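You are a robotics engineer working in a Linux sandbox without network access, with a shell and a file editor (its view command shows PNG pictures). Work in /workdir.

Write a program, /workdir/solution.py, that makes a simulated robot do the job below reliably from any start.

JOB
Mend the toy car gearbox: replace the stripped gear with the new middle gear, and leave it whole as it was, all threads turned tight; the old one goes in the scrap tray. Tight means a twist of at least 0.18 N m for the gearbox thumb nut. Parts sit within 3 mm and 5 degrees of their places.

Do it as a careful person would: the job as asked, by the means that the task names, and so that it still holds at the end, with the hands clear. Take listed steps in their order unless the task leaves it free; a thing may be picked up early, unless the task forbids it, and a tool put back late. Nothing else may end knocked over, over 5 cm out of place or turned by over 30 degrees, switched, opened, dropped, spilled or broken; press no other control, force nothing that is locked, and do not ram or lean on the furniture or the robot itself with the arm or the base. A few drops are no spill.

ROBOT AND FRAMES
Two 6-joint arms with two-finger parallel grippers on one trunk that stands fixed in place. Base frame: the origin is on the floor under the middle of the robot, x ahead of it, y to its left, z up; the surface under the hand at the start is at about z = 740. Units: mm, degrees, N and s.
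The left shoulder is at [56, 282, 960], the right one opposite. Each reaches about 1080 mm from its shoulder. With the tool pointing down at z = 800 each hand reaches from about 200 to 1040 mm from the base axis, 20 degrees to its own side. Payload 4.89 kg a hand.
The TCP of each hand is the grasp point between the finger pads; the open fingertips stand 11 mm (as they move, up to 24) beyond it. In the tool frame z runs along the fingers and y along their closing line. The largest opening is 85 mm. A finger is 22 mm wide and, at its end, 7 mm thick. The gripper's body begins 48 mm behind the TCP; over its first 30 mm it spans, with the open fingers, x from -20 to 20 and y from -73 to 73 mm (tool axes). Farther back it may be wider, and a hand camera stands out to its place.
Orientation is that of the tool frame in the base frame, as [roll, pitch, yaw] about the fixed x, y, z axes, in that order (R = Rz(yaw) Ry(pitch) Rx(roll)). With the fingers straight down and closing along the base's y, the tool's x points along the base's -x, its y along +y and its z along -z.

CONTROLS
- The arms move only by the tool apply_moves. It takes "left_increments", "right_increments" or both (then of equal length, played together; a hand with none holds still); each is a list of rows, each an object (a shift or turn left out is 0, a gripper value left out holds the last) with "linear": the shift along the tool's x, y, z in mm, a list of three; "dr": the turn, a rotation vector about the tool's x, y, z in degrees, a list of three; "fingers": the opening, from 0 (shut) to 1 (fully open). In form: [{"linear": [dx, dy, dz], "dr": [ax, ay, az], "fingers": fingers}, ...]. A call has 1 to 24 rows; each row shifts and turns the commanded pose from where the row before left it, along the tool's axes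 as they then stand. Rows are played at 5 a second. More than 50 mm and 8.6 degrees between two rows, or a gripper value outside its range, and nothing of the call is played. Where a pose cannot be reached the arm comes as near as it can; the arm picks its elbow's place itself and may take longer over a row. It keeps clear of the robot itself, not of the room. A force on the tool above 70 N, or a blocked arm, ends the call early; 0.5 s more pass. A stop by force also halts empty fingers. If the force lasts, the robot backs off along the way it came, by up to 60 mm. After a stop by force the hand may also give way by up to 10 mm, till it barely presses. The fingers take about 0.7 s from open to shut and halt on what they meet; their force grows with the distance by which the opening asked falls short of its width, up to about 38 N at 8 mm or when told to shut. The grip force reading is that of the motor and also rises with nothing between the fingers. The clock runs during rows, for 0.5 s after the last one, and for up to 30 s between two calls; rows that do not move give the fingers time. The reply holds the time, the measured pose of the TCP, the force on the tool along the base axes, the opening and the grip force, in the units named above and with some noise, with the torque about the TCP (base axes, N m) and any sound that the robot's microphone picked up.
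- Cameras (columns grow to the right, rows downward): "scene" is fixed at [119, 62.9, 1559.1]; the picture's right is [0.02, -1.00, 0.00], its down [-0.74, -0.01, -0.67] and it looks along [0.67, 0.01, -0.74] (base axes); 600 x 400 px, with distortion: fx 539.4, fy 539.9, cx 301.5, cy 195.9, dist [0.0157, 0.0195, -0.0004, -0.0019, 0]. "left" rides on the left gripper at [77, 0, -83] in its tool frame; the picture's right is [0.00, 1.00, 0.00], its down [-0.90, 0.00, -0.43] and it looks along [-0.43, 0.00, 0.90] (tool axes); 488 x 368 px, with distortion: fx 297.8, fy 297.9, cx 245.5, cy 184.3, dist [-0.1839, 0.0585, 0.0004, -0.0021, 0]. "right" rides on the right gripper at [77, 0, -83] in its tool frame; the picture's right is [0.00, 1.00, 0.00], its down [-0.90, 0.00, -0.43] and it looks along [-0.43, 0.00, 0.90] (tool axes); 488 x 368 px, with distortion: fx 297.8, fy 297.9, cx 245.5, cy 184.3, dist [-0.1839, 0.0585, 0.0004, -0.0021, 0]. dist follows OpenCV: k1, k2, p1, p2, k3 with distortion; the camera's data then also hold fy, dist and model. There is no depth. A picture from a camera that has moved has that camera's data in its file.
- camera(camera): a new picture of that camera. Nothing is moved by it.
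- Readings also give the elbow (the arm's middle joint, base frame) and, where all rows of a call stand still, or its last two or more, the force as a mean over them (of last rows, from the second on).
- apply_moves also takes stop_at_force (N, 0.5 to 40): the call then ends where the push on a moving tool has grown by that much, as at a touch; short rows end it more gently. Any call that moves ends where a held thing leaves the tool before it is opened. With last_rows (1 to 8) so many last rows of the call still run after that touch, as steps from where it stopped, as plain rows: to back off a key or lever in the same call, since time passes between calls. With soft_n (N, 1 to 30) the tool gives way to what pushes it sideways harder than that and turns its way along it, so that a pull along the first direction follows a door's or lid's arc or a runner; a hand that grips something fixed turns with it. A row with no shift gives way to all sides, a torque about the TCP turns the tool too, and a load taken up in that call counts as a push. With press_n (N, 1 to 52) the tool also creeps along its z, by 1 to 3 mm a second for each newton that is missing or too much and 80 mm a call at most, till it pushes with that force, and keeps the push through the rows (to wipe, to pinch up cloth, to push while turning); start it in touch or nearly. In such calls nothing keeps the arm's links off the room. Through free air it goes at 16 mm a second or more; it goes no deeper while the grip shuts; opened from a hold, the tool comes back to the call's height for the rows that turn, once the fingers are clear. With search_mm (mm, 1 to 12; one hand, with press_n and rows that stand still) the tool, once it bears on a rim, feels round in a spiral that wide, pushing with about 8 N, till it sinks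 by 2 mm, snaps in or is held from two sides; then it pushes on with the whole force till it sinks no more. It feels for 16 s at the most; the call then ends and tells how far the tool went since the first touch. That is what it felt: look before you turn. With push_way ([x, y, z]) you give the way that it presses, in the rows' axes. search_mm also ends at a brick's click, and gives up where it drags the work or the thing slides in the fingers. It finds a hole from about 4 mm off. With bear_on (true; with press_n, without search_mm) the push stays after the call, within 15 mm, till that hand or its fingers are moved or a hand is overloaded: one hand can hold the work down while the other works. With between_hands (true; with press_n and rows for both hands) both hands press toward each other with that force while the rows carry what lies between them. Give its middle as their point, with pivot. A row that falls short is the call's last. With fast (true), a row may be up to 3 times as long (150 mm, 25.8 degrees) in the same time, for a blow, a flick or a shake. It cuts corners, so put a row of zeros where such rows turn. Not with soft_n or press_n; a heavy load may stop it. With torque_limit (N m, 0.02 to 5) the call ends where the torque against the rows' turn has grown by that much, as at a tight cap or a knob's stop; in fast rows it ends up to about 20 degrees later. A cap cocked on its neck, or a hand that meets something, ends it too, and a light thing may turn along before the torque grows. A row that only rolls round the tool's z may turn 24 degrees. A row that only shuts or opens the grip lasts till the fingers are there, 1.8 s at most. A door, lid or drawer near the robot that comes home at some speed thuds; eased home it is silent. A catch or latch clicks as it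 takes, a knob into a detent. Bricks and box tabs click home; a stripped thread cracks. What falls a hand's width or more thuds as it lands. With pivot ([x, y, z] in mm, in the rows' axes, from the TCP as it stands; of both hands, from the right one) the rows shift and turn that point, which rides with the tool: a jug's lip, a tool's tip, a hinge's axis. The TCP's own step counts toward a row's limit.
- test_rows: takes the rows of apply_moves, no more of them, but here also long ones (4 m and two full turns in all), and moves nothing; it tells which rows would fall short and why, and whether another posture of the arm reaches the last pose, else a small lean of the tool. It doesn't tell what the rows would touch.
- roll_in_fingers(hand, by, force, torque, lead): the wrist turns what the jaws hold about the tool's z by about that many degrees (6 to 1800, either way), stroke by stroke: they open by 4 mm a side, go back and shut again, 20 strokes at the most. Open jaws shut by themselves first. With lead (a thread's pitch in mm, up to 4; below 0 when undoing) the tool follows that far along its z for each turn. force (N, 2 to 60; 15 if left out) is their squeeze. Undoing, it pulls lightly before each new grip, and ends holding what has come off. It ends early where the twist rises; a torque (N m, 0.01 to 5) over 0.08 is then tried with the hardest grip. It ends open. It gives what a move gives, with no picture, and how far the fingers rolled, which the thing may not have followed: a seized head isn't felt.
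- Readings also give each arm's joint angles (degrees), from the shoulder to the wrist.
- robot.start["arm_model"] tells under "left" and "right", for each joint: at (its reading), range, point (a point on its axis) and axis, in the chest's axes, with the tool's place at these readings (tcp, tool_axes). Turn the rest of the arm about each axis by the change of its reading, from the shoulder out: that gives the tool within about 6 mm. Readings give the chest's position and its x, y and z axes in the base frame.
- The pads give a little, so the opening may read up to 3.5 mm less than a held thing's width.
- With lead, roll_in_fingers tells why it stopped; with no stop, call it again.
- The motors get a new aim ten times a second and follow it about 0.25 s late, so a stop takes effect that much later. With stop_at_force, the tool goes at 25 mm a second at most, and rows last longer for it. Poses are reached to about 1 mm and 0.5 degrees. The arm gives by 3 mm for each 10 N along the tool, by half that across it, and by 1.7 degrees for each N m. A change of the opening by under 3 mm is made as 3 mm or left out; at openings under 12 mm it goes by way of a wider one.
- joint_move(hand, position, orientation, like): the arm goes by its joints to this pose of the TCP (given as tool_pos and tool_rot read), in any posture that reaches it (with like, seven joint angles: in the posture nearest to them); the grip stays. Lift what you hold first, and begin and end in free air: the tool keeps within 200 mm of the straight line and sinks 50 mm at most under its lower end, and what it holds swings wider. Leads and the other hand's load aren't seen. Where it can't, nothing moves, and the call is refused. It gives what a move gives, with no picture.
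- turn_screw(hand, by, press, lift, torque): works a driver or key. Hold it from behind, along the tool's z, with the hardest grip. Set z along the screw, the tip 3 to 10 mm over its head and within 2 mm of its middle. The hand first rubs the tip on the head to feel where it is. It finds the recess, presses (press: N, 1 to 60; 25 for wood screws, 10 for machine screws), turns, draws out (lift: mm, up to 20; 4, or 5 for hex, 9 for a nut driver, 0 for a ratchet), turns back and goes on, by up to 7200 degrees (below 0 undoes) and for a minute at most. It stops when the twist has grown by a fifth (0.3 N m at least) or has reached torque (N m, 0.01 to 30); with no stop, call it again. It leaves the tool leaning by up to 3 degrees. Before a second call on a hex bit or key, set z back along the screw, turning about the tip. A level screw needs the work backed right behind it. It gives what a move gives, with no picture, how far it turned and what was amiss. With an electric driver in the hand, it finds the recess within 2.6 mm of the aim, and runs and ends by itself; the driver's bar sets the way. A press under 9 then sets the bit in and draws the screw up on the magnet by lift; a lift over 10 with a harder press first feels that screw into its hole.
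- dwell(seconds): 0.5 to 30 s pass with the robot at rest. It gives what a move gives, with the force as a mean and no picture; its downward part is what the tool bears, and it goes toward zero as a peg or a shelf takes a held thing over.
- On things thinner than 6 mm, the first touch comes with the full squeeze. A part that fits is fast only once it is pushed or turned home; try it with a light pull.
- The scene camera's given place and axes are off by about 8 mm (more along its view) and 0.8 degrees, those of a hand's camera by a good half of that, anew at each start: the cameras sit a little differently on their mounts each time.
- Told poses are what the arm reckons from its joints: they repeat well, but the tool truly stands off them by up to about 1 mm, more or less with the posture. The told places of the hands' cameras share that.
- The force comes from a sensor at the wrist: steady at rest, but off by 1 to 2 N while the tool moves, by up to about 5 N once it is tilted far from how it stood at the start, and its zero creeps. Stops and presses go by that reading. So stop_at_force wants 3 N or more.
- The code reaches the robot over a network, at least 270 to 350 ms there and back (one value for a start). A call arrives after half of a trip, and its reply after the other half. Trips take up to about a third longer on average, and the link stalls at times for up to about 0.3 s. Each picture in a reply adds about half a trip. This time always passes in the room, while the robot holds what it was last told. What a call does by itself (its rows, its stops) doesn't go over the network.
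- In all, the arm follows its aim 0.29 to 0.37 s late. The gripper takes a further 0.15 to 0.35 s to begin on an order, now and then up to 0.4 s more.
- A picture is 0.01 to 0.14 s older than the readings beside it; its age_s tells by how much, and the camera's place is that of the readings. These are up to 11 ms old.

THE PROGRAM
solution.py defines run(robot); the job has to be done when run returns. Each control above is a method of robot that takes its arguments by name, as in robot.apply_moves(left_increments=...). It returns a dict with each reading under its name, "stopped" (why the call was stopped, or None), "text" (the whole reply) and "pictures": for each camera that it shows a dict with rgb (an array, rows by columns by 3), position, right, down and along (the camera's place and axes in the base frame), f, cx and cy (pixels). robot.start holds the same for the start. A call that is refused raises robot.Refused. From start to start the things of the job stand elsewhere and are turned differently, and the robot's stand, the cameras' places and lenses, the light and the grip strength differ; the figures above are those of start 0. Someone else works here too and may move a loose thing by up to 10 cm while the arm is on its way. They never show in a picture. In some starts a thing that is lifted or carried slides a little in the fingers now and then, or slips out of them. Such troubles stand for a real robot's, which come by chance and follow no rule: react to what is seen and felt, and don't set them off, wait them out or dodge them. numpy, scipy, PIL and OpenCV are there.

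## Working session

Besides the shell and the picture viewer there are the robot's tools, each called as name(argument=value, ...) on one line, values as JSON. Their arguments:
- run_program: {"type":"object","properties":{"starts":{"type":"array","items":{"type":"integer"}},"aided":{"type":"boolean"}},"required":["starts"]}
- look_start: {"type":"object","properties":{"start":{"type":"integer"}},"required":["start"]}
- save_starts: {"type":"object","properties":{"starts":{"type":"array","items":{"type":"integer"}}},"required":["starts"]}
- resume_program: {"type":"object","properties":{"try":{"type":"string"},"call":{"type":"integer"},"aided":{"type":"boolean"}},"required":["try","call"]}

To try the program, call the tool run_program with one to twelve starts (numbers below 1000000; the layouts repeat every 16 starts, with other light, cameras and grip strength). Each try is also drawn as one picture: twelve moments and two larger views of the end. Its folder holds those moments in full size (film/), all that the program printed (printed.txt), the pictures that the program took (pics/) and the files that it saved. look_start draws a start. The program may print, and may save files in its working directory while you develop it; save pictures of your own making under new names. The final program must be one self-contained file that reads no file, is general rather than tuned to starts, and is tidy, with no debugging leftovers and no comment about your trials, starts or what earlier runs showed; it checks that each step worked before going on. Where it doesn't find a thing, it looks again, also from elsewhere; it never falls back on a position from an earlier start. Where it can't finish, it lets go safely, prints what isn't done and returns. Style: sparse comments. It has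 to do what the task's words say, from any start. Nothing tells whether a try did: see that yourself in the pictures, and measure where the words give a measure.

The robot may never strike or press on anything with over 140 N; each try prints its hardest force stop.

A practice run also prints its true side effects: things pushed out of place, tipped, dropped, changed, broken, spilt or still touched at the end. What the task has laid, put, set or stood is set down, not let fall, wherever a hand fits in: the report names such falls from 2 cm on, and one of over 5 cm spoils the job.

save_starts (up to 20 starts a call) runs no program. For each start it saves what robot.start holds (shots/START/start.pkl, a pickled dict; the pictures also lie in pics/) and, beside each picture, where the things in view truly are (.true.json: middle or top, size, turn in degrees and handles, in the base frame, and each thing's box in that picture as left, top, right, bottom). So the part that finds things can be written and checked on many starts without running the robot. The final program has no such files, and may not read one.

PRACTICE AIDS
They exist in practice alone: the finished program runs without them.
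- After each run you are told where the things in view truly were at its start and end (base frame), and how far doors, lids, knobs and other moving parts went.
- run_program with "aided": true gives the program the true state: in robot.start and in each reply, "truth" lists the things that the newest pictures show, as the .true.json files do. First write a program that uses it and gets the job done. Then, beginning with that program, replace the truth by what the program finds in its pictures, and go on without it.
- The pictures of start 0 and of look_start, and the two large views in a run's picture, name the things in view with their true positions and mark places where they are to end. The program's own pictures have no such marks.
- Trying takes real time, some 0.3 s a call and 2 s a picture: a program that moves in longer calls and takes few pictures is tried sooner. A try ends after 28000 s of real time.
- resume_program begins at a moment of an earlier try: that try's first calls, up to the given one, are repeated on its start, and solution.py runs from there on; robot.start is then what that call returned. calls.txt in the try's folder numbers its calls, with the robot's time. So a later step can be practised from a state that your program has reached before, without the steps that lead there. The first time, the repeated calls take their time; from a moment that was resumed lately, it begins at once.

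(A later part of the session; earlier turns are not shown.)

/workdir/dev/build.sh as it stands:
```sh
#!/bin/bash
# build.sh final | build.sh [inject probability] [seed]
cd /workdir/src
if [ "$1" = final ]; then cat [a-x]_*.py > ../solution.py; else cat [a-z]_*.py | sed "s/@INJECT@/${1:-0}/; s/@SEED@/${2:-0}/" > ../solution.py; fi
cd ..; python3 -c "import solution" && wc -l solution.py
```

```bash
cd /workdir && cat src/f_bench.py && sed -n 1,330p src/g_job.py
```

```text
# ---------------------------------------------------------------- the table and what stands on it

@dataclass(eq=False)
class Part:
    name: str
    model: Model
    blocks: list  # (outline, height) of its bulk; the first is its footprint
    handle: tuple = (0, 0, 0)  # where the TCP goes, in its own frame
    width: float = 0.0  # between the pads
    opening: float = FULL_GAP
    turns: tuple = (0,)  # the tool's yaws, against its own, at which it is taken
    pose: Pose = None
    grip: Pose = None  # its pose in the tool's frame while it is held
    seat: np.ndarray = None  # its place in the gearbox
    seated: bool = False
    astray: bool = False  # not known to lie level where pose says
    undone: float = 0.0  # a nut's turn from its seat

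    @property
    def footprint(self):
        outline = self.blocks[0][0]
        return np.vstack([Edge.along(outline * k, '', 0, spacing=8).points for k in (1, 0.75, 0.5, 0.25)])

    @property
    def corners(self):
        return np.vstack([at(outline, z) for outline, height in self.blocks[:1] for z in (0, height)])

    def grip_at(self, turn):
        return Pose(np.array(self.handle, float), down(turn)).inverse()


CELL = 4.0
CELLS = np.stack(np.meshgrid(np.arange(100, 1200, CELL), np.arange(-700, 700, CELL), indexing='ij'), -1)
CLUTTER_HEIGHT = 80.0
CAMERA_AND_BODY = np.vstack([at(grid([55, 78, 100], [-22, 0, 22]), -58), at(grid([-20, 20], [-73, -45, 0, 45, 73]), -48),
                             at(grid([-65], [-25, 25]), -85), at(circle(48, n=12), -90)])


def cells_of(points):
    index = np.round((points[..., :2] - CELLS[0, 0]) / CELL).astype(int)
    return tuple(np.moveaxis(np.clip(index, 0, np.array(CELLS.shape[:2]) - 1), -1, 0))


def covered(pose, outline, margin=0.0):
    mask = np.zeros(CELLS.shape[:2], np.uint8)
    cv2.fillConvexPoly(mask, np.stack(cells_of(pose.place(at(outline, 0)))[::-1], -1).astype(np.int32), 1)
    return ndimage.distance_transform_edt(mask == 0) * CELL <= margin if margin else mask > 0


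class Bench:
    """Where the table is bare and how high things stand on it."""

    def __init__(self, views, parts, leaflet):
        self.parts = parts
        wood, seen = np.zeros((2, *CELLS.shape[:2]))
        for view in views:
            value, shown = view.sample(view.colours['wood'], view.project(at(CELLS, TABLE)))
            wood, seen = wood + value * shown, seen + shown
        movable = np.any([covered(part.pose, part.blocks[0][0], 18) for part in parts if part.pose], 0)
        self.bare = (wood > 0.45 * seen) | movable
        self.fixed = np.where((wood > 0.7) | movable, TABLE, TABLE + CLUTTER_HEIGHT)
        if leaflet:
            x, y, _ = np.moveaxis(leaflet.inverse().place(at(CELLS, TABLE)), -1, 0)
            under = (abs(x) < LEAFLET_WIDTH / 2 + 14) & (y > -10) & (y < 205)
            self.fixed[under] = TABLE + np.minimum((y[under] + 10) / LEAFLET_LEAN, LEAFLET_HEIGHT)
            self.bare &= ~under

    def standing(self, without=()):
        return [part for part in self.parts if part.pose and not part.grip and part not in without]

    def heights(self, without=()):
        heights = self.fixed.copy()
        for part in self.standing(without):
            for outline, height in part.blocks:
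                mask = covered(part.pose, outline)
                heights[mask] = np.maximum(heights[mask], part.pose.origin[2] + height)
        return ndimage.maximum_filter(heights, 3)

    def lowest(self, hand, stops, gap, without=()):
        """For each (point, yaw), the TCP height at which hand, arm or load would touch something."""
        heights = self.heights(without)
        shape = [CAMERA_AND_BODY, *finger_links(gap)]
        if hand.load:
            shape.append(hand.load.grip.place(at(hand.load.footprint, 0)))
        shape, lows = np.vstack(shape), []
        for point, yaw in stops:
            tool = hand.pose_at(point, yaw)
            points = np.vstack([tool.place(shape), hand.underside(tool)])
            lows.append(point[2] + (heights[cells_of(points)] - points[:, 2]).max())
        return np.array(lows)

    def room(self, without=()):
        """Distance from each cell to the nearest thing or edge."""
        free = self.bare.copy()
        for part in self.standing(without):
            free &= ~covered(part.pose, part.blocks[0][0])
        return ndimage.distance_transform_edt(free) * CELL


    def places_for(self, part):
        """The cells where the part can be, leaving out where its twin is."""
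        places = self.bare.copy()
        for other in self.standing([part]):
            if other.model is part.model:
                places &= apart(CELLS, other.pose.origin) > 16
        return places


# ---------------------------------------------------------------- the job

HIGH = 1150.0
SURVEYS = [[(480, 330, 90), (430, 90, 180), (730, 110, 90)], [(620, 300, 180), (600, 0, 135), (760, 300, 45)]]
HOVER = 42.0
PITCH = 1.0
THREAD = 2160.0  # a nut's turn between its seat and the end of its stud
TIGHT = 0.27  # N m: well over the twist asked for, as it eases off after each step


class Job:
    def __init__(self, robot):
        self.hands = [Hand(robot, name) for name in ('left', 'right')]
        self.views = [View(hand, robot.start['pictures'][hand.name]) for hand in self.hands]
        outline, disc = oblong(178, 104, 4), circle(30)
        pegs = [(circle(6, stud), 53) for stud in STUDS] + [(circle(5, DRIVE_PIN), 52), (circle(5, MIDDLE_PIN), 42)]
        gear = dict(blocks=[(disc, 8), (circle(12), 20)], handle=(0, 0, 34), width=23, opening=36, turns=range(18, 360, 36))
        self.box = Part('gearbox', CLOSED_BOX, [(outline, 12), (disc + FIRST_PIN, 32), *pegs])
        self.tray = Part('scrap tray', TRAY, [(oblong(105, 130, 10), 22)])
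        self.new = Part('new gear', NEW_GEAR, seat=at(MIDDLE_PIN, 18), **gear)
        self.old = Part('stripped gear', OLD_GEAR, seat=at(MIDDLE_PIN, 18), seated=True, **gear)
        self.drive = Part('drive gear', DRIVE_GEAR, [(disc, 8), (circle(11), 32)], (0, 0, 35), 21, 36, range(0, 360, 15),
                          seat=at(DRIVE_PIN, 28), seated=True)
        self.cover = Part('cover', COVER, [(outline, 39), (circle(19, MOTOR), 98)], (*MOTOR, 72), 36.5, 58, range(0, 360, 15),
                          seat=at((0, 0), 6), seated=True)
        self.nuts = [Part('thumb nut', NUT, [(circle(13), 17)], (0, 0, 30), 25.5, 40, range(0, 360, 15),
                          seat=at(stud, 45), seated=True) for stud in STUDS]
        self.loose = [self.cover, self.new, self.old, self.drive, *self.nuts]
        self.parts = [self.box, self.tray, *self.loose]
        self.bench = self.leaflet = self.main = None
        self.busy = list(self.hands)

    @property
    def assembly(self):
        return [self.box] + [part for part in self.loose if part.seated]

    # ---- moving

    def withdraw(self, hand):
        hand.lean = np.zeros(3)
        clear = hand.within_reach(at(hand.aim, max(hand.aim[2], 900)), STRETCH)
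        hand.go((clear, hand.yaw), (hand.within_reach(at(hand.aim, HIGH)), hand.yaw), (at((400, 520 * hand.side), HIGH), 180))
        self.busy = [other for other in self.busy if other is not hand]

    def use(self, hand):
        for other in self.busy:
            if other is not hand:
                self.withdraw(other)
        self.busy = [hand]
        return hand

    def hand_for(self, *points):
        """The main hand if it reaches all the points, else the other if that does, else the one nearer to the first."""
        for hand in sorted(self.hands, key=lambda hand: hand is not self.main):
            if min(map(hand.spare, points)) > 0:
                return hand
        return max(self.hands, key=lambda hand: hand.spare(points[0]))

    def travel(self, hand, goal, yaw, gap=None):
        """Go to goal over everything in the way; a load is carried low."""
        start = self.use(hand).aim
        first, last = (hand.wrist_yaw(p, hand.wrist(p, a)) for p, a in ((start, hand.yaw), (goal, yaw)))
        n = int(max(apart(start, goal) / 12, abs(last - first) / 7.5)) + 2
        points, yaws = np.linspace(start, goal, n), np.linspace(first, last, n)
        need = ndimage.maximum_filter1d(self.bench.lowest(hand, zip(points, yaws), max(gap or 0, hand.gap)) + 11, 3)
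        if hand.load:
            run = apart(points, start)
            points[:, 2] = np.maximum(start[2] - run, goal[2] - run[::-1])
        z = np.maximum(points[:, 2], np.minimum(np.maximum.accumulate(need), np.maximum.accumulate(need[::-1])[::-1]))
        stops = [(hand.within_reach(at(point, height), STRETCH), a) for point, height, a in zip(points, z, yaws)]
        if not hand.load and abs(last - first) / n < 2.5:
            stops = stops[:-1:3] + stops[-1:]
        if hand.go(*stops, step=15 if hand.load else 40, gap=gap):
            raise Setback(f'the {hand.name} arm was stopped on its way')

    def best_yaw(self, hand, point, yaws, gap, without=(), liked=None):
        """Of the yaws, one that the wrist allows and that leaves room at point, near the liked (yaw, period)."""
        yaws = np.array([yaw for yaw in yaws if abs(hand.wrist(point, yaw)) < WRIST_RANGE - 10])
        room = point[2] - self.bench.lowest(hand, [(point, yaw) for yaw in yaws], gap, without)
        effort = abs(hand.wrist(point, yaws) - hand.wrist(hand.aim, hand.yaw)) / 400
        if liked:
            effort = effort + abs(wrap(yaws - liked[0], liked[1])) / 15
        return yaws[np.argmax(np.minimum(room, 4) * 3 - effort)]

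    # ---- seeing

    def seat_of(self, part):
        return self.box.pose @ Pose(part.seat, np.eye(3))

    def found(self, part, pose):
        part.pose, part.astray = pose, False
        if part is self.box:
            for seated in self.assembly[1:]:
                seated.pose = self.seat_of(seated)

    def survey(self):
        wanted = [(self.box, CLOSED_BOX, np.arange(0, 360, 5)), (self.new, LONE_GEAR, [0]), (self.tray, TRAY, np.arange(0, 180, 5))]
        middle, span = np.array([650.0, 0]), (420, 480)
        for stands in SURVEYS:
            for hand in self.hands:
                self.use(hand).go((hand.within_reach(at(hand.aim, HIGH)), hand.yaw))
                for x, y, yaw in stands:
                    hand.go((hand.within_reach(at((x, y * hand.side), HIGH)), yaw * hand.side))
                    self.views.append(hand.look())
            seen = {part: search(self.views, model, middle, span, 4, yaws) for part, model, yaws in wanted}
            missing = [part.name for part, (_, score) in seen.items() if score < 0.35]
            if not missing:
                break
        else:
            raise Trouble(f'found no {" and no ".join(missing)}')
        for part, (pose, _) in seen.items():
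            self.found(part, pose)
        leaflet, score = search(self.views, LEAFLET, middle, span, 6, np.arange(0, 360, 2))
        self.leaflet = leaflet if score > 0.3 else None
        self.bench = Bench(self.views, self.parts, self.leaflet)
        self.main = max(self.hands, key=lambda hand: min(hand.spare(part.pose.place(part.handle)) for part in self.assembly[1:]))
        self.bench = Bench(self.views + self.calibrate(self.main), self.parts, self.leaflet)
        self.box.model = COVERED_BOX

    def views_round(self, hand, middle, yaws, heights):
        """Pictures of a place from several sides."""
        views = []
        wrists = sorted(np.clip(hand.wrist(middle, yaws), -WRIST_RANGE, WRIST_RANGE))
        for wrist, z in zip(wrists[::-1] if hand.wrist(hand.aim, hand.yaw) > 0 else wrists, heights):
            self.travel(hand, hand.within_reach(at(middle, z)), hand.wrist_yaw(middle, wrist), FULL_GAP)
            views.append(hand.look())
        return views

    def calibrate(self, hand):
        """Learn how the hand's camera sits, from four sides of the gearbox."""
        for rise in (0, 0, 60):
            was, model = self.box.pose, self.box.model
            views = self.views_round(hand, was.origin, was.yaw + np.arange(0, 360, 90), rise + np.array([870, 930] * 2))
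            pose, score = search(views, model, was.origin, 130, 2, np.arange(0, 360, 3))
            if score > 0.3 and apart(pose.origin, was.origin) < 40:
                fitted, share = fit(views, model, pose, reaches=(16, 10, 6, 3, 2), mount=(5, 5, 5, 0.6, 0.6, 0.6))
                if share > 0.45:
                    self.found(self.box, fitted)
                    hand.calibrated = True
                    return views
                hand.mount = np.zeros(6)
            if score > 0.3:
                self.found(self.box, pose)
        raise Trouble(f'could not calibrate the {hand.name} camera')

    def guesses(self, views, part, span, heights=(TABLE,)):
        """The best match of the part's patches near where it was."""
        turn = min(span, 90) if part.model.edges[0].shade in ('dark', 'grey') else 0
        yaws, places = part.pose.yaw + steps(turn, 3), self.bench.places_for(part)
        return max((search(views, part.model, part.pose.origin, span, 2, yaws, z, places) for z in heights), key=lambda hit: hit[1])

    def spot(self, views, part, span=12):
        """Tells whether the part lies level on the table near where it was, and notes exactly where."""
        starts = self.guesses(views, part, span)[0], Pose.flat(part.pose.origin, part.pose.yaw)
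        pose, share = max((refine(views, part.model, start) for start in starts), key=lambda hit: hit[1])
        if share > 0.42:
            self.found(part, pose)
        return share > 0.42

    def look_about(self, hand, part):
        """Find a part that is not where it was. If it does not lie level on the table, it stays astray."""
        hand.lean, part.astray = np.zeros(3), True
        for z, span in ((900, 130), (900, 130), (1020, 300), (900, 130), (1120, 450), (900, 130)):
            was = part.pose.origin
            views = self.views_round(hand, was, hand.wrist_yaw(was, np.array([-120, 0, 120]) + z % 100), [z] * 3)
            if self.spot(views, part, span):
                return
            pose, score = self.guesses(views, part, span, TABLE + np.arange(0, 55, 9) if part.width else (TABLE,))
            if score > 0.3:
                part.pose = pose
                if part.width and z < 1000 and apart(pose.origin, was) < 35:
                    part.pose = tumble(views, part.model, pose)[0]
                    return
        raise Trouble(f'lost sight of the {part.name}')

    def inspect(self, hand, part):
        """Look at the gearbox or the tray from above."""
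        for _ in range(3):
            point = hand.within_reach(at(part.pose.origin, TABLE + 130))
            self.travel(hand, point, self.best_yaw(hand, point, part.pose.yaw + np.arange(0, 360, 45), FULL_GAP), FULL_GAP)
            view = hand.look()
            if self.spot([view], part):
                break
            self.look_about(hand, part)
        return view

    def look_past_load(self, hand):
        """A picture with the load masked out. Measures how the load sits in the fingers."""
        view, part = hand.look(), hand.load
        pose, pads = view.tool @ part.grip, view.tool @ Pose(UP * (3 if part is self.cover else 18), np.eye(3))
        if part is not self.old:
            slides = spread(x=steps(4, 0.8), z=np.arange(-1.5, 8, 1.5), pitch=steps(10, 2) if part.model.period else 0)
            slid = best(contrast, [view], part.model, pose, slides, pads)[0]
            if np.linalg.norm(slid.place(part.corners) - pose.place(part.corners), axis=1).max() > 3.5:
                pose = slid
            pose = fit([view], part.model, pose, (1, 0.5, 0.7, 0.3, 1, 2 if part.model.period else 0), pads, (3, 2, 2))[0]
            part.grip = view.tool.inverse() @ pose
        view.hide(pose.place(part.corners), 4)
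        return view

    # ---- taking and putting

    def hover(self, hand, part):
        """Bring the open fingers over the part's handle, along its axis. Returns their turn against the part."""
        if not hand.calibrated:
            self.calibrate(hand)
        handle, lean = part.pose.place(part.handle), lean_of(part.pose.axes)
        if hand.spare(handle) < -STRETCH:
            raise Setback(f'the {part.name} is out of reach')
        hand.lean = lean * min(1, 30 / max(part.pose.tilt, 1))
        liked = (part.pose.yaw, 360) if part is self.cover else (part.pose.yaw, 180) if part.seated else None
        gap = part.opening + 12 * part.astray
        yaw = self.best_yaw(hand, handle, part.pose.yaw + np.array(part.turns), gap, self.assembly if part.seated else [part], liked)
        self.travel(hand, handle + part.pose.axes[:, 2] * HOVER, yaw, gap)
        return yaw

    def take_hold(self, hand, part):
        """Find the part, come down round it and shut the fingers."""
        target = self.box if part.seated else part
        for _ in range(4):
            yaw = self.hover(hand, part)
            if part.astray or self.spot([hand.look()], target):
                break
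            self.look_about(hand, target)
            if part.astray:
                raise Setback(f'the {part.name} does not lie level')
        turn = min(part.turns, key=lambda turn: abs(wrap(part.pose.yaw + turn - yaw)))
        handle, axis = part.pose.place(part.handle), part.pose.axes[:, 2]
        hand.go((handle + axis * min((hand.aim - handle) @ axis, HOVER), part.pose.yaw + turn), step=15, still=2)
        hand.idle_force = hand.force
        if not hand.feel(handle + 14 * axis - hand.aim, step=5):
            hand.steer(part.grip_at(turn), Pose(part.pose.origin + 14 * axis, part.pose.axes))
            hand.feel(-(18 if part.astray else 14) * axis, step=3)
        if (hand.pose.origin - handle) @ axis < (9 if part.astray else 3.5):
            hand.fingers(0)
            if abs(hand.gap - part.width) < 2.8:
                return
        self.lose_hold(hand, part)

    def lose_hold(self, hand, part):
        hand.fingers(part.opening + 8)
        hand.shift(UP * HOVER)
        if not (part.seated and part.model is NUT and part.undone < THREAD - 360):
            part.seated, part.astray = False, True
        raise Setback(f'the fingers did not get hold of the {part.name}')

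    def lift(self, hand, part):
        grip = hand.pose.inverse() @ part.pose
        grip.origin[1] -= grip.place(part.handle)[1]
        part.grip, part.seated, hand.load = grip, False, part
        if part is self.cover:
            self.box.model = OPEN_BOX
        clear = self.bench.lowest(hand, [(hand.aim, hand.yaw)], hand.gap)[0] + 11
        if hand.go((at(hand.aim, max(clear, hand.aim[2] + 8)), hand.yaw), step=6):
            raise Trouble(f'the {part.name} does not come up')
        hand.lean = np.zeros(3)

    def let_go(self, hand):
        part = hand.unload()
        part.astray = False
        hand.fingers(part.opening)
        hand.shift(UP * HOVER, step=15)

    def bring(self, hand, target, above):
        """Carry the load till it hangs that far above the target pose, or higher if things are in the way."""
        yaw = target.yaw + hand.yaw - (Pose(hand.aim, hand.aim_axes) @ hand.load.grip).yaw
        offset = hand.pose_at(target.place(hand.load.handle), yaw).axes @ hand.load.grip.origin
        self.travel(hand, target.origin - offset + UP * above, yaw)

    def touch_down(self, hand, target):
        """Lower the load onto the target pose. Returns how far above it the load came to rest."""
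        def above():
            return (hand.pose @ hand.load.grip).origin[2] - target.origin[2]
        hand.feel(-UP * (above() + 5))
        return above()

    def free_spot(self, hands, part, near, yaws):
        """A pose on the bare table, near that point, where the hands can put the part and take it again."""
        room = self.bench.room([part])
        if part.model is NUT and self.cover.seated:
            kept = self.free_spot(hands, self.cover, self.box.pose.origin, self.box.pose.yaw + steps(90, 15))
            room = np.minimum(room, ndimage.distance_transform_edt(~covered(kept, self.cover.blocks[0][0])) * CELL)
        places = CELLS[::2, ::2][room[::2, ::2] > 20]
        lanes = np.vstack([np.linspace(self.box.pose.origin, other.pose.origin, 12) for other in (self.new, self.tray)])
        off_lane = ndimage.distance_transform_edt(~np.any([apart(CELLS, point) < 10 for point in lanes], 0)) * CELL
        options = []
        for yaw in yaws:
            axes = turned(UP * yaw)[:2, :2]
            under = cells_of(places[:, None] + part.footprint @ axes.T)
            margin, lane = room[under].min(1), off_lane[under].min(1)
            spare = np.min([hand.spare(places + axes @ part.handle[:2], 850) for hand in hands], 0)
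            cost = (apart(places, near) + abs(yaw - np.median(yaws)) + 5 * np.maximum(38 - margin, 0)
                    + 1.5 * np.maximum(35 - lane, 0) + 2 * np.maximum(40 - spare, 0) + 1e6 * ((margin < 15) | (spare < 0)))
            options += [(cost[k], Pose.flat(places[k], yaw)) for k in np.argsort(cost)[:60:4] if cost[k] < 1e6]
        for _, pose in sorted(options, key=lambda option: option[0]):
            tool = pose @ (part.grip or part.grip_at(0)).inverse()
            if (abs(hands[0].wrist(tool.origin, tool.yaw)) < WRIST_RANGE - 10
                    and self.bench.lowest(hands[0], [(tool.origin, tool.yaw)], part.opening, [part])[0] < tool.origin[2] + 25):
                return pose
        raise Trouble(f'no room on the table for the {part.name}')

    def set_aside(self, hand, *other_hands):
        """Put the load on the table, where those hands reach it too."""
        part = hand.load
        for attempt in range(3):
            now = hand.pose @ part.grip
            target = self.free_spot([hand, *other_hands], part, now.origin, now.yaw + steps(90, 15 if part is self.cover else 45))
            self.bring(hand, target, 14)
            if self.touch_down(hand, target) < 15 or attempt == 2:
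                return self.let_go(hand)
            self.bench.bare &= ~covered(target, part.blocks[0][0])
            hand.shift(UP * 15)

    def fetch(self, part, goal):
        """Take the part with a hand that also reaches goal, passing it over the table if need be."""
        handle = part.pose.place(part.handle)
        hand, giver = self.hand_for(goal, handle), self.hand_for(handle)
        if hand.spare(handle) < 0 and giver is not hand:
            self.take_hold(giver, part)
            self.lift(giver, part)
            self.set_aside(giver, hand)
        self.take_hold(hand, part)
        self.lift(hand, part)
        return hand

    # ---- threads

    def free_arc(self, hand):
```

```bash
cd /workdir && sed -n 330,800p src/g_job.py; cat src/y_hooks.py src/z_debug.py
```

```text
    def free_arc(self, hand):
        """The wrist angles between which the hand can turn on the spot."""
        wrists = steps(WRIST_RANGE, 6)
        stops = [(hand.aim, hand.wrist_yaw(hand.aim, wrist)) for wrist in wrists]
        arcs, count = ndimage.label(hand.aim[2] - self.bench.lowest(hand, stops, 36, self.assembly) > 8)
        if not count:
            raise Trouble('no room to turn the thumb nut')
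        free = wrists[arcs == arcs[np.argmin(abs(wrists - hand.wrist(hand.aim, hand.yaw)) + 1e3 * (arcs == 0))]]
        return free[0], free[-1]

    def regrip(self, hand, nut, wrist, push):
        """Open, swing the wrist to that angle, shut on the nut and press down. Returns the twist while open."""
        centre = self.seat_of(nut).place(nut.handle) + UP * PITCH * np.clip(nut.undone, 0, THREAD) / 360
        shift = hand.aim_axes.T @ (centre - hand.aim)
        hand.play([{'linear': (shift * UP).tolist()}, {'fingers': 34 / FULL_GAP}, {'linear': (shift * (1 - UP)).tolist()},
                   *roll_rows(hand.wrist(hand.aim, hand.yaw) - wrist), {}, {}])
        hand.idle_force, twist = hand.force, hand.twist
        hand.play([{'fingers': 0}, {'linear': [0, 0, float(push * GIVE[2])]}, {}, {}])
        if abs(hand.gap - nut.width) > 2.8:
            self.lose_hold(hand, nut)
        return twist

    def unscrew(self, hand, nut):
        """Undo the nut in long strokes of the wrist; ends holding it over its stud."""
        low, high = self.free_arc(hand)
        while nut.undone < THREAD + 1500:
            turn = high - low
            self.regrip(hand, nut, low, -turn / 360 * PITCH / GIVE[2] / 2 if nut.undone else 13)
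            if not nut.undone:
                # Pressed down, the gearbox does not turn with the nut while that is tight.
                hand.play(roll_rows(-48, 6) + [{'linear': [0, 0, float(-14 * GIVE[2])]}])
                turn -= 48
            hand.play(roll_rows(-turn))
            nut.undone += high - low
            if nut.undone > THREAD + 200:
                hand.shift(UP * 4, step=2, still=3)
                if hand.push > -1.6:
                    nut.pose = Pose.flat(hand.pose.origin, 0, hand.pose.origin[2] - nut.handle[2])
                    return
                hand.shift(-UP * 4, step=2)
        raise Trouble('the thumb nut does not come off')

    def run_down(self, hand, nut):
        """Turn the nut down its stud till it meets the cover."""
        low, high = self.free_arc(hand)
        while nut.undone > -1200:
            self.regrip(hand, nut, high, 5)
            quick = np.clip(nut.undone - 100, 0, high - low)
            for turn, step in ((quick, 24), (high - low - quick, 5)):
                before = hand.wrist(hand.aim, hand.yaw)
                stopped = turn and hand.play(roll_rows(turn, step), torque_limit=0.12 if step > 5 else 0.09)
                nut.undone -= before - hand.wrist(hand.aim, hand.yaw)
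                if stopped:
                    return
        nut.undone = THREAD
        self.lose_hold(hand, nut)

    def tighten(self, hand, nut):
        """Press the gearbox to the table through the nut, and turn in small steps till the twist is there."""
        low, high = self.free_arc(hand)
        for push in (15, 18, 21):
            zero = self.regrip(hand, nut, min(high, max(hand.wrist(hand.aim, hand.yaw), low + 80)), push)
            for _ in range(8):
                hand.play(roll_rows(8, 4))
                if hand.twist - zero >= TIGHT:
                    hand.play([{}, {}, {'linear': [0, 0, -2]}])
                    hand.fingers(nut.opening)
                    hand.shift(UP * HOVER, step=15)
                    return
        raise Setback('the thumb nut does not get tight')

    # ---- steps

    def remove(self, part):
        if part.seated:
            hand = self.hand_for(part.pose.place(part.handle))
            self.take_hold(hand, part)
            if part.model is NUT:
                self.unscrew(hand, part)
            self.lift(hand, part)
            self.set_aside(hand)

    def scrapped(self):
        x, y, z = self.tray.pose.inverse().place(self.old.pose.origin)
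        return abs(x) < 28 and abs(y) < 40 and z < 12 and self.old.pose.tilt < 20

    def scrap(self):
        if self.scrapped():
            return
        hand = self.fetch(self.old, self.tray.pose.origin)
        point = hand.within_reach(at(self.tray.pose.origin, TABLE + 40), STRETCH)
        self.travel(hand, point + UP * 40, self.best_yaw(hand, point, range(0, 360, 15), self.old.opening, [self.tray]))
        self.spot([self.look_past_load(hand)], self.tray, 110)
        target = Pose.flat(self.tray.pose.origin, (hand.pose @ self.old.grip).yaw, TABLE + 4)
        self.bring(hand, target, 0)
        if self.touch_down(hand, target) > 12:
            hand.shift(UP * 15)
            raise Setback('the stripped gear does not go into the tray')
        self.let_go(hand)
        view = self.inspect(hand, self.tray)
        self.old.pose, score = self.guesses([view], self.old, 30, (TABLE + 4,))
        if score < 0.4 or not self.scrapped():
            self.old.astray = True
            raise Setback('the stripped gear is not in the tray')

    def aligned_seat(self, hand, part):
        """The part's seat, turned in any way that looks the same and suits the hand."""
        seat = self.seat_of(part)
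        if part is self.cover:
            return seat
        turns = np.arange(0, 360, TOOTH if part.model.period else 15)
        if part is self.new:
            turns = turns[abs(wrap(turns, 36)) < 6]
        offset = (hand.pose @ part.grip).yaw - hand.pose.yaw
        yaw = self.best_yaw(hand, seat.place(part.handle), seat.yaw + turns - offset, part.opening, self.assembly,
                            (seat.yaw, 180) if part.model.period else None)
        return Pose.flat(seat.origin, yaw + offset, seat.origin[2])

    def put_in(self, part):
        """Bring the part to its seat in the gearbox. Returns the hand, which still holds it."""
        hand = self.fetch(part, self.seat_of(part).place(part.handle))
        rests = PITCH * THREAD / 360 if part.model is NUT else 0
        for offset in ((0, 0), (0, 0), *circle(1.2, n=4)):
            self.bring(hand, self.aligned_seat(hand, part), 0)
            view = self.look_past_load(hand)
            if (hand.pose @ part.grip).tilt > 4.5:
                raise Setback(f'the {part.name} has tilted in the fingers')
            if part is not self.cover:
                self.spot([view], self.box)
            target = self.aligned_seat(hand, part)
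            target.origin[:2] += offset
            hand.steer(part.grip, target)
            above = self.touch_down(hand, target) - rests
            if -2.5 < above < 2.8:
                return hand
            hand.go((at(hand.aim, view.tool.origin[2]), hand.yaw), step=6)
            if above < 0:
                break
        raise Setback(f'the {part.name} does not go into its place')

    def install(self, part):
        hand = self.put_in(part)
        self.let_go(hand)
        part.seated, yaw = True, part.pose.yaw
        if part is self.cover:
            self.box.model = COVERED_BOX
        view, seat = self.inspect(hand, self.box), self.seat_of(part)
        pose, share = refine([view], part.model, Pose.flat(seat.origin, yaw, seat.origin[2]))
        if share < 0.3 or apart(pose.origin, seat.origin) > 2.5:
            part.seated, part.astray = False, True
            raise Setback(f'the {part.name} does not sit in its place')

    def screw_on(self, nut):
        if nut.seated:
            hand = self.hand_for(nut.pose.origin)
            self.take_hold(hand, nut)
        else:
            hand = self.put_in(nut)
            hand.unload()
            nut.seated, nut.undone = True, THREAD
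        self.run_down(hand, nut)
        if nut.undone > 360:
            raise Setback('the thumb nut binds before its seat')
        self.tighten(hand, nut)
        nut.undone = 0.0
        self.inspect(hand, self.box)

    def tidy(self):
        """After a setback: empty the hands, put what has fallen on the bare table and find the gearbox again."""
        self.free_hands()
        for part in self.loose:
            if part.astray:
                self.look_about(self.hand_for(part.pose.origin), part)
                crowded = self.bench.room([part])[cells_of(part.pose.place(at(part.footprint, 0)))].min() < 10
                if (part.astray or crowded) and not (part is self.old and self.scrapped()):
                    hand = self.hand_for(part.pose.place(part.handle))
                    self.take_hold(hand, part)
                    self.lift(hand, part)
                    self.set_aside(hand)
                part.astray = False
        self.inspect(self.main, self.box)

    def free_hands(self):
        for hand in self.busy:
            if hand.load:
                self.set_aside(hand)
            elif hand.aim[2] < 870:
                hand.fingers(max(hand.gap, 40))
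                hand.shift(UP * HOVER)
            hand.lean = np.zeros(3)

    def persist(self, step, *args):
        """Do a step, and again after each setback."""
        for attempt in range(9):
            try:
                if attempt:
                    self.tidy()
                return step(*args)
            except Setback as setback:
                print(f'{setback}; trying again')
        raise Trouble('too many setbacks')


def run(robot):
    job = Job(robot)
    plan = [('find the parts', job.survey),
            *((f'take off the {part.name}', job.persist, job.remove, part) for part in (*job.nuts, job.cover, job.drive)),
            ('put the stripped gear in the scrap tray', job.persist, job.scrap),
            *((f'fit the {part.name}', job.persist, job.install, part) for part in (job.new, job.drive, job.cover)),
            *(('screw the thumb nut tight', job.persist, job.screw_on, nut) for nut in job.nuts)]
    try:
        while plan:
            _, step, *args = plan[0]
            step(*args)
            plan.pop(0)
    except (Trouble, Setback, robot.Refused) as trouble:
        print(f'Stopped: {trouble}. Not done: {"; ".join(name for name, *_ in plan)}.')
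        try:
            job.free_hands()
        except (Trouble, Setback, robot.Refused) as trouble:
            print(f'Could not set the load down: {trouble}.')
    for hand in job.busy:
        if not hand.load:
            job.withdraw(hand)


# ======== development hooks (not part of the final program)
import random
INJECT = @INJECT@
def _p(p): return '(%.1f %.1f %.1f y%.1f t%.1f)' % (*p.origin, p.yaw, p.tilt) if p is not None else None
_names = {id(v): k for k, v in list(globals().items()) if isinstance(v, Model)}
def _hook(name, show):
    f = globals()[name]
    def g(*a, **k):
        r = f(*a, **k); SPY.note('   ', name, show(a, k, r)); return r
    globals()[name] = g
_hook('fit', lambda a, k, r: '%s %s -> %s share %.2f' % (_names.get(id(a[1])), _p(a[2]), _p(r[0]), r[1]))
_hook('search', lambda a, k, r: '%s -> %s score %.2f' % (_names.get(id(a[1])), _p(r[0]), r[1]))
_hook('tumble', lambda a, k, r: '%s %s -> %s score %.2f' % (_names.get(id(a[1])), _p(a[2]), _p(r[0]), r[1]))
def _method(name):
    f = getattr(Job, name)
    def g(self, *a, **k):
        tag = name + ' ' + ' '.join(getattr(x, 'name', '') for x in a if hasattr(x, 'name'))
        SPY.note('>>', tag); old, SPY.tag = SPY.tag, ('calib' if name == 'calibrate' else tag); SPY.job = self
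        try:
            r = f(self, *a, **k)
            if name == 'touch_down': SPY.note('    above %.1f' % r)
            return r
        except (Setback, Trouble) as e:
            if not getattr(e, 'told', 0): SPY.note('!!', name, repr(e)); e.told = 1
            raise
        finally: SPY.tag = old
    setattr(Job, name, g)
for _n in ('survey', 'calibrate', 'look_about', 'inspect', 'take_hold', 'lift', 'set_aside', 'unscrew', 'run_down', 'tighten', 'scrap', 'put_in', 'install', 'let_go', 'touch_down', 'tidy', 'stand_up'):
    if hasattr(Job, _n): _method(_n)
_lk = Hand.look
def _lk2(self):
    v = _lk(self); SPY.shots[-1].update(mount=self.mount.copy(), calibrated=self.calibrated)
    if self.load: SPY.shots[-1].update(held=self.load.name, grip=(self.load.grip.origin.copy(), self.load.grip.axes.copy()))
    if hasattr(SPY, 'job'): SPY.shots[-1].update(parts=[(p.name, p.pose and (p.pose.origin.copy(), p.pose.axes.copy()), p.seated, p.astray) for p in SPY.job.parts])
    return v
Hand.look = _lk2
_tr = Job.travel
def _tr2(self, hand, *a, **k):
    SPY.carry = hand if hand.load else None
    try: return _tr(self, hand, *a, **k)
    finally: SPY.carry = None
Job.travel = _tr2


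# ======== development wrapper (not part of the final program)
import pickle, time, traceback
class _Spy:
    def __init__(s, robot):
        s.r = robot; s.start = robot.start; s.Refused = robot.Refused; s.shots = []; s.last = robot.start; s.n = 0; s.truth = robot.start.get('truth'); s.tag = ''
        s.log = open('log.txt', 'w'); s.carry = None; s.drops = {}; s.rng = random.Random(int(robot.start['pictures']['left']['f'] * 1000) + @SEED@ if robot.start.get('pictures') else 0)
        for c in robot.start.get('pictures') or ():
            s.shots.append(dict(n=0, tag='start', cam=c, pic=robot.start['pictures'][c], truth=robot.start.get('truth'), read={k: v for k, v in robot.start.items() if k not in ('pictures', 'truth', 'text')}))
    def key(s): return id(s.carry.load), s.job.new.seated
    def near_box(s, rows):
        p, r, out = s.carry.aim, s.carry.aim_axes, []
        for k, row in enumerate(rows[:22]):
            p = p + r @ np.array(row.get('linear', [0, 0, 0])); r = r @ turned(np.array(row.get('dr', [0, 0, 0])))
            x, y, _ = s.job.box.pose.inverse().place((Pose(p, r) @ s.carry.load.grip).origin); m = 60 if s.carry.load.name == 'cover' else 20
            if abs(x) < 89 + m and abs(y) < 52 + m: out.append(k)
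        return out or [0]
    def note(s, *a):
        print(*a, file=s.log); s.log.flush()
    def camera(s, camera):
        r = s.r.camera(camera=camera); s.n += 1; s.truth = r.get('truth')
        s.shots.append(dict(n=s.n, tag=s.tag, cam=camera, pic=r['pictures'][camera], truth=r.get('truth'), read={k: v for k, v in s.last.items() if k not in ('pictures', 'truth', 'text')}))
        s.note(s.n, 'camera', camera, ['%s %d %d %d y%d t%d' % (t['name'].replace('gearbox ', '').replace('thumb ', '')[:5], *t['centre'], t['yaw'], t.get('tilt') or 0) for t in (s.truth or []) if 'centre' in t and any(k in t['name'] for k in ('base', 'dle gear', 'ped gear', 've gear', 'nut', 'cover', 'tray'))])
        return r
    def apply_moves(s, **kw):
        h = 'left' if 'left_increments' in kw else 'right'
        rows = kw[h + '_increments']; drop = s.carry and len(rows) > 6 and s.drops.get(s.key(), 0) < 1 and s.rng.random() < INJECT
        if drop:
            k = s.rng.randrange(0, min(len(rows) - 1, 22)) if s.rng.random() < 0.4 else s.rng.choice(s.near_box(rows)); s.drops[s.key()] = 1
            cut = [dict(x) for x in (rows + [{}] * 4)[:k + 3]]; cut[k]['fingers'] = (s.carry.gap + 4) / 85; kw = {**kw, h + '_increments': cut}
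            s.note('## inject', s.carry.load.name, k, len(rows))
        r = s.r.apply_moves(**kw); s.n += 1
        if drop:
            r = dict(s.r.apply_moves(**{h + '_increments': [{'fingers': 0}, {}]})); s.n += 1; r['stopped'] = 'injected drop'
        s.last = r
        j = lambda k: ' '.join(str(v) for v in r[h + k])
        extra = [x for x in r['text'].split('\n') if not x.startswith(('left_', 'right_', 'time', 'chest', 'left joints', 'right joints', 'stopped'))]
        s.note(s.n, h[0].upper(), r['time'], len(kw[h + '_increments']), 'P', j('_tool_pos'), 'R', j('_tool_rot'), 'F', j('_mean force' if h + '_mean force' in r else '_wrist_force'), 'T', j('_ft_torque'), 'gap', r[h + '_finger_gap'], r[h + '_grasp_force'], (r['stopped'] or '')[:260], extra or '')
        return r
    def __getattr__(s, k): return getattr(s.r, k)
_run = run
def run(robot):
    spy = _Spy(robot); globals()['SPY'] = spy
    try: _run(spy)
    except Exception: traceback.print_exc(); print(traceback.format_exc())
    finally: pickle.dump(spy.shots, open('shots.pkl', 'wb'))
```

```bash
cd /workdir && dev/build.sh 0 0 && cat dev/brief.py dev/lib.py | head -120
```

```text
1376 solution.py
import sys,glob,re
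for d in sorted(glob.glob('/workdir/runs/%s_start*'%sys.argv[1]),key=lambda d:int(d.split('start')[1])):
    L=open(d+'/log.txt').read().split('\n'); out=[]
    for i,l in enumerate(L):
        if l.startswith('!!') or l.startswith('>> look_about') or l.startswith('>> recover'): out.append('%d:%s'%(i+1,l[:90]))
    T=[];f=0
    for l in L:
        if l.startswith('>>'): f=l.startswith('>> tighten'); T+=['|'] if f else []
        elif f and re.match(r'\d+ [LR] \S+ 2 P',l): T.append(l.split(' T ')[1].split()[2])
    print(d.split('/')[-1],' '.join(T)); [print('    ',o) for o in out[:14]]
import sys,pickle,glob,types,numpy as np,cv2,os
def load(*parts):
    m=types.ModuleType('sol'); sys.modules['sol']=m
    src=''.join(open(f'/workdir/src/{p}').read() for p in sorted(os.listdir('/workdir/src')) if p.endswith('.py') and p[0] in parts)
    open('/tmp/sol_cat.py','w').write(src); exec(compile(src,'/tmp/sol_cat.py','exec'),m.__dict__); return m
class Run:
    def __init__(s,m,d):
        s.m=m; S=pickle.load(open(d+'/shots.pkl','rb'))
        if isinstance(S[0],tuple): S=[dict(n=i,tag=t[0],cam=t[1],pic=t[2]['pictures'][t[1]],truth=t[2].get('truth'),read=t[3]) for i,t in enumerate(S)]
        s.shots=S; st=pickle.load(open('/workdir/shots/0/start.pkl','rb'))
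        s.robot=types.SimpleNamespace(start=st); s.hands={n:m.Hand(s.robot,n) for n in('left','right')}
        s.T={}
        for x in S:
            for t in x['truth'] or []: s.T.setdefault(t['name'],t)
    def view(s,x):
        if isinstance(x,int): x=s.shots[x]
        h=s.hands[x['cam']]; h.reply=x['read']; return s.m.View(h,x['pic'])
    def tagged(s,*tags): return [s.view(x) for x in s.shots if x['tag'] in tags and x['cam']!='scene']
    def pose(s,name,z=740.):
        t=s.T[name]; return s.m.Pose.flat(t['centre'][:2],t['yaw'],z)
def runs(pat): return sorted(glob.glob('/workdir/runs/'+pat),key=lambda d:int(d.split('start')[1]))
def tile(ims,cols,out='/tmp/m1.png'):
    ims=[np.clip(i,0,255).astype(np.uint8) for i in ims]
    H=max(i.shape[0] for i in ims);W=max(i.shape[1] for i in ims)
    ims=[cv2.copyMakeBorder(i,0,H-i.shape[0],0,W-i.shape[1],0) for i in ims]
    while len(ims)%cols: ims.append(ims[0]*0)
    cv2.imwrite(out,np.vstack([np.hstack(ims[i:i+cols]) for i in range(0,len(ims),cols)])[...,::-1])
def classes(v):
    c=v.colours; o=np.zeros_like(v.rgb)
    for k,col in dict(wood=(140,90,40),yellow=(255,255,0),red=(255,0,0),blue=(0,0,255),white=(255,255,255),dark=(0,90,0)).items(): o+=c[k][...,None]*np.array(col)
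    return o*(0.4+0.6*v.clear[...,None])
def draw(m,v,model,pose,sc=2,crop=None):
    o=cv2.resize(np.clip(v.rgb*0.9,0,255),None,fx=sc,fy=sc,interpolation=cv2.INTER_CUBIC); P=[]
    for sh,p,t in m.outline(v,model,pose):
        px=(v.project(pose.place(p))+0.5)*sc-0.5; P+=list(px)
        for q in np.round(px).astype(int):
            if 0<=q[0]<o.shape[1] and 0<=q[1]<o.shape[0]: o[q[1],q[0]]=(0,255,0); 
    if crop:
        c=np.clip(np.median(P,0).astype(int)-crop//2,0,np.array(o.shape[1::-1])-crop); o=o[c[1]:c[1]+crop,c[0]:c[0]+crop]
    return o
def err(m,p,t,per=360): return '%5.1f %5.1f %6.1f'%(*(p.origin-t.origin)[:2],m.wrap(p.yaw-t.yaw,per))
def calib(m,r):
    C=r.tagged('calib'); t=r.pose('gearbox base')
    p,s=m.search(C,m.CLOSED_BOX,t.origin,30,2,t.yaw+np.arange(-9,10,3))
    p,sh=m.fit(C,m.CLOSED_BOX,p,reaches=(16,10,6,3,2),mount=(5,5,5,.6,.6,.6)); C[0].hand.calibrated=True
    return p
def rect(m,v,pose,z,w,h,res,c=(0,0)):
    X,Y=np.meshgrid(np.arange(-w/2,w/2,res)+c[0],np.arange(h/2,-h/2,-res)+c[1]); px=v.project(pose.place(np.stack([X,Y,X*0+z],-1))).astype(np.float32)
    return cv2.remap(np.clip(v.rgb*0.9,0,255),px[...,0],px[...,1],cv2.INTER_CUBIC)
def dots(o,pts,w,h,res,c=(0,0),col=(0,255,0)):
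    for x,y in pts:
        i,j=int(round((h/2+c[1]-y)/res)),int(round((x-c[0]+w/2)/res))
        if 0<=i<o.shape[0]-1 and 0<=j<o.shape[1]-1: o[i:i+2,j:j+2]=col
    return o
def old(m,d):
    r0=Run(m,'/workdir/runs/016_start2'); calib(m,r0); r=Run(m,'/workdir/runs/'+d+'_start2'); r.hands['left'].mount=r0.hands['left'].mount; r.hands['left'].calibrated=True; return r
def tpose(m,x,name,z=740.,k=0):
    t=[t for t in x['truth'] if t['name']==name][k]; return m.Pose.flat(t['centre'][:2],t['yaw'],z)
def rview(r,x):
    h=r.hands[x['cam']]; h.mount=x.get('mount',np.zeros(6)); h.calibrated=x.get('calibrated',False); return r.view(x)
```

run_program(starts=[2,13,14,15], aided=true)

```text
start 2: the program ran to its end; ended at 1162 s after 443 calls; force stops 0; side effects: none; picture: runs/021_start2/film.png
truly, at the start (base frame, mm): gearbox base middle [671.0, 39.0, 766.0], turned -177.0 degrees; middle gear middle [748.0, -174.0, 750.0], turned 84.0 degrees; drive gear middle [621.0, 36.0, 782.0], turned -177.0 degrees; gearbox cover middle [671.0, 39.0, 793.0], turned -177.0 degrees; gearbox thumb nut middle [668.0, 79.0, 793.0], turned -177.0 degrees; gearbox thumb nut middle [673.0, -1.0, 793.0], turned -177.0 degrees; scrap tray inside top [424.0, -99.0, 744.0], turned -135.0 degrees; gearbox leaflet middle [876.0, -321.0, 873.0], turned -145.0 degrees; circuit breaker middle [916.0, 110.0, 777.0], turned -135.0 degrees; circuit breaker middle [946.0, 150.0, 777.0], turned -135.0 degrees; scrap tray middle [424.0, -99.0, 751.0], turned -135.0 degrees
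truly, at the end (base frame, mm): gearbox base middle [679.0, 40.0, 766.0], turned -177.0 degrees; drive gear middle [628.0, 37.0, 782.0], turned -99.0 degrees; gearbox cover middle [679.0, 40.0, 793.0], turned -177.0 degrees; gearbox thumb nut middle [676.0, 80.0, 793.0], turned -52.0 degrees; gearbox thumb nut middle [680.0, 0.0, 793.0], turned -65.0 degrees; stripped gear middle [424.0, -99.0, 754.0], turned 162.0 degrees; scrap tray inside top [424.0, -99.0, 744.0], turned -135.0 degrees
the cover does not sit in its place; trying again
the cover does not sit in its place; trying again
the cover does not sit in its place; trying again

start 13: the program ran to its end; ended at 775 s after 294 calls; force stops 0; side effects: none; picture: runs/021_start13/film.png
truly, at the start (base frame, mm): gearbox base middle [606.0, -71.0, 766.0], turned -155.0 degrees; middle gear middle [710.0, -178.0, 750.0], turned 125.0 degrees; drive gear middle [560.0, -93.0, 782.0], turned -155.0 degrees; gearbox cover middle [606.0, -71.0, 793.0], turned -155.0 degrees; gearbox thumb nut middle [588.0, -35.0, 793.0], turned -155.0 degrees; gearbox thumb nut middle [622.0, -108.0, 793.0], turned -155.0 degrees; scrap tray inside top [389.0, -134.0, 744.0], turned -135.0 degrees
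truly, at the end (base frame, mm): gearbox base middle [610.0, -71.0, 766.0], turned -153.0 degrees; middle gear middle [598.0, -77.0, 768.0], turned 168.0 degrees; drive gear middle [565.0, -94.0, 782.0], turned -141.0 degrees; gearbox cover middle [610.0, -72.0, 793.0], turned -153.0 degrees; gearbox thumb nut middle [591.0, -36.0, 793.0], turned -52.0 degrees; gearbox thumb nut middle [627.0, -108.0, 793.0], turned -32.0 degrees; stripped gear middle [390.0, -135.0, 754.0], turned -153.0 degrees; scrap tray inside top [389.0, -134.0, 744.0], turned -135.0 degrees

start 14: the program ran to its end; ended at 1162 s after 495 calls; force stops 2, the hardest at 88 N; side effects: none; picture: runs/021_start14/film.png
truly, at the start (base frame, mm): gearbox base middle [659.0, 46.0, 766.0], turned -114.0 degrees; middle gear middle [656.0, -156.0, 750.0], turned 59.0 degrees; drive gear middle [638.0, -1.0, 782.0], turned -114.0 degrees; gearbox cover middle [659.0, 46.0, 793.0], turned -114.0 degrees; gearbox thumb nut middle [623.0, 61.0, 793.0], turned -114.0 degrees; gearbox thumb nut middle [695.0, 28.0, 793.0], turned -114.0 degrees; scrap tray inside top [424.0, -28.0, 744.0], turned -135.0 degrees; scrap tray middle [424.0, -28.0, 751.0], turned -135.0 degrees; gearbox leaflet middle [853.0, -258.0, 873.0], turned -131.0 degrees
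truly, at the end (base frame, mm): gearbox base middle [676.0, 299.0, 766.0], turned -82.0 degrees; drive gear middle [683.0, 248.0, 782.0], turned -69.0 degrees; gearbox cover middle [677.0, 300.0, 793.0], turned -82.0 degrees; gearbox thumb nut middle [663.0, 400.0, 748.0], turned 46.0 degrees; gearbox thumb nut middle [716.0, 304.0, 793.0], turned 12.0 degrees; stripped gear middle [424.0, -28.0, 754.0], turned -123.0 degrees; scrap tray inside top [424.0, -28.0, 744.0], turned -135.0 degrees
the left arm was stopped on its way; trying again
the left arm was stopped on its way; trying again
the fingers did not get hold of the thumb nut; trying again
the fingers did not get hold of the thumb nut; trying again
the fingers did not get hold of the thumb nut; trying again
the fingers did not get hold of the thumb nut; trying again
the fingers did not get hold of the thumb nut; trying again
the fingers did not get hold of the thumb nut; trying again
the fingers did not get hold of the thumb nut; trying again
Stopped: too many setbacks. Not done: screw the thumb nut tight.

start 15: the program ran to its end; ended at 1281 s after 523 calls; force stops 0; side effects: none; picture: runs/021_start15/film.png
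truly, at the start (base frame, mm): gearbox base middle [567.0, -25.0, 766.0], turned -174.0 degrees; middle gear middle [517.0, -207.0, 750.0], turned -9.0 degrees; drive gear middle [517.0, -30.0, 782.0], turned -174.0 degrees; gearbox cover middle [567.0, -25.0, 793.0], turned -174.0 degrees; gearbox thumb nut middle [562.0, 15.0, 793.0], turned -174.0 degrees; gearbox thumb nut middle [571.0, -64.0, 793.0], turned -174.0 degrees; scrap tray inside top [354.0, -170.0, 744.0], turned -135.0 degrees; gearbox leaflet middle [794.0, -368.0, 873.0], turned -117.0 degrees; scrap tray middle [354.0, -170.0, 751.0], turned -135.0 degrees; circuit breaker middle [845.0, 39.0, 777.0], turned -135.0 degrees
truly, at the end (base frame, mm): gearbox base middle [569.0, -7.0, 766.0], turned -163.0 degrees; middle gear middle [557.0, -11.0, 768.0], turned 17.0 degrees; drive gear middle [521.0, -22.0, 782.0], turned -163.0 degrees; gearbox cover middle [570.0, -7.0, 793.0], turned -163.0 degrees; gearbox thumb nut middle [469.0, 91.0, 748.0], turned -4.0 degrees; gearbox thumb nut middle [596.0, -132.0, 748.0], turned -49.0 degrees; stripped gear middle [354.0, -170.0, 754.0], turned -178.0 degrees; scrap tray inside top [354.0, -170.0, 744.0], turned -135.0 degrees
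the cover does not sit in its place; trying again
the cover does not sit in its place; trying again
the cover does not sit in its place; trying again
the cover does not sit in its place; trying again
the cover does not sit in its place; trying again
the cover does not sit in its place; trying again
the cover does not sit in its place; trying again
the cover does not sit in its place; trying again
the cover does not sit in its place; trying again
Stopped: too many setbacks. Not done: fit the cover; screw the thumb nut tight; screw the thumb nut tight.
```

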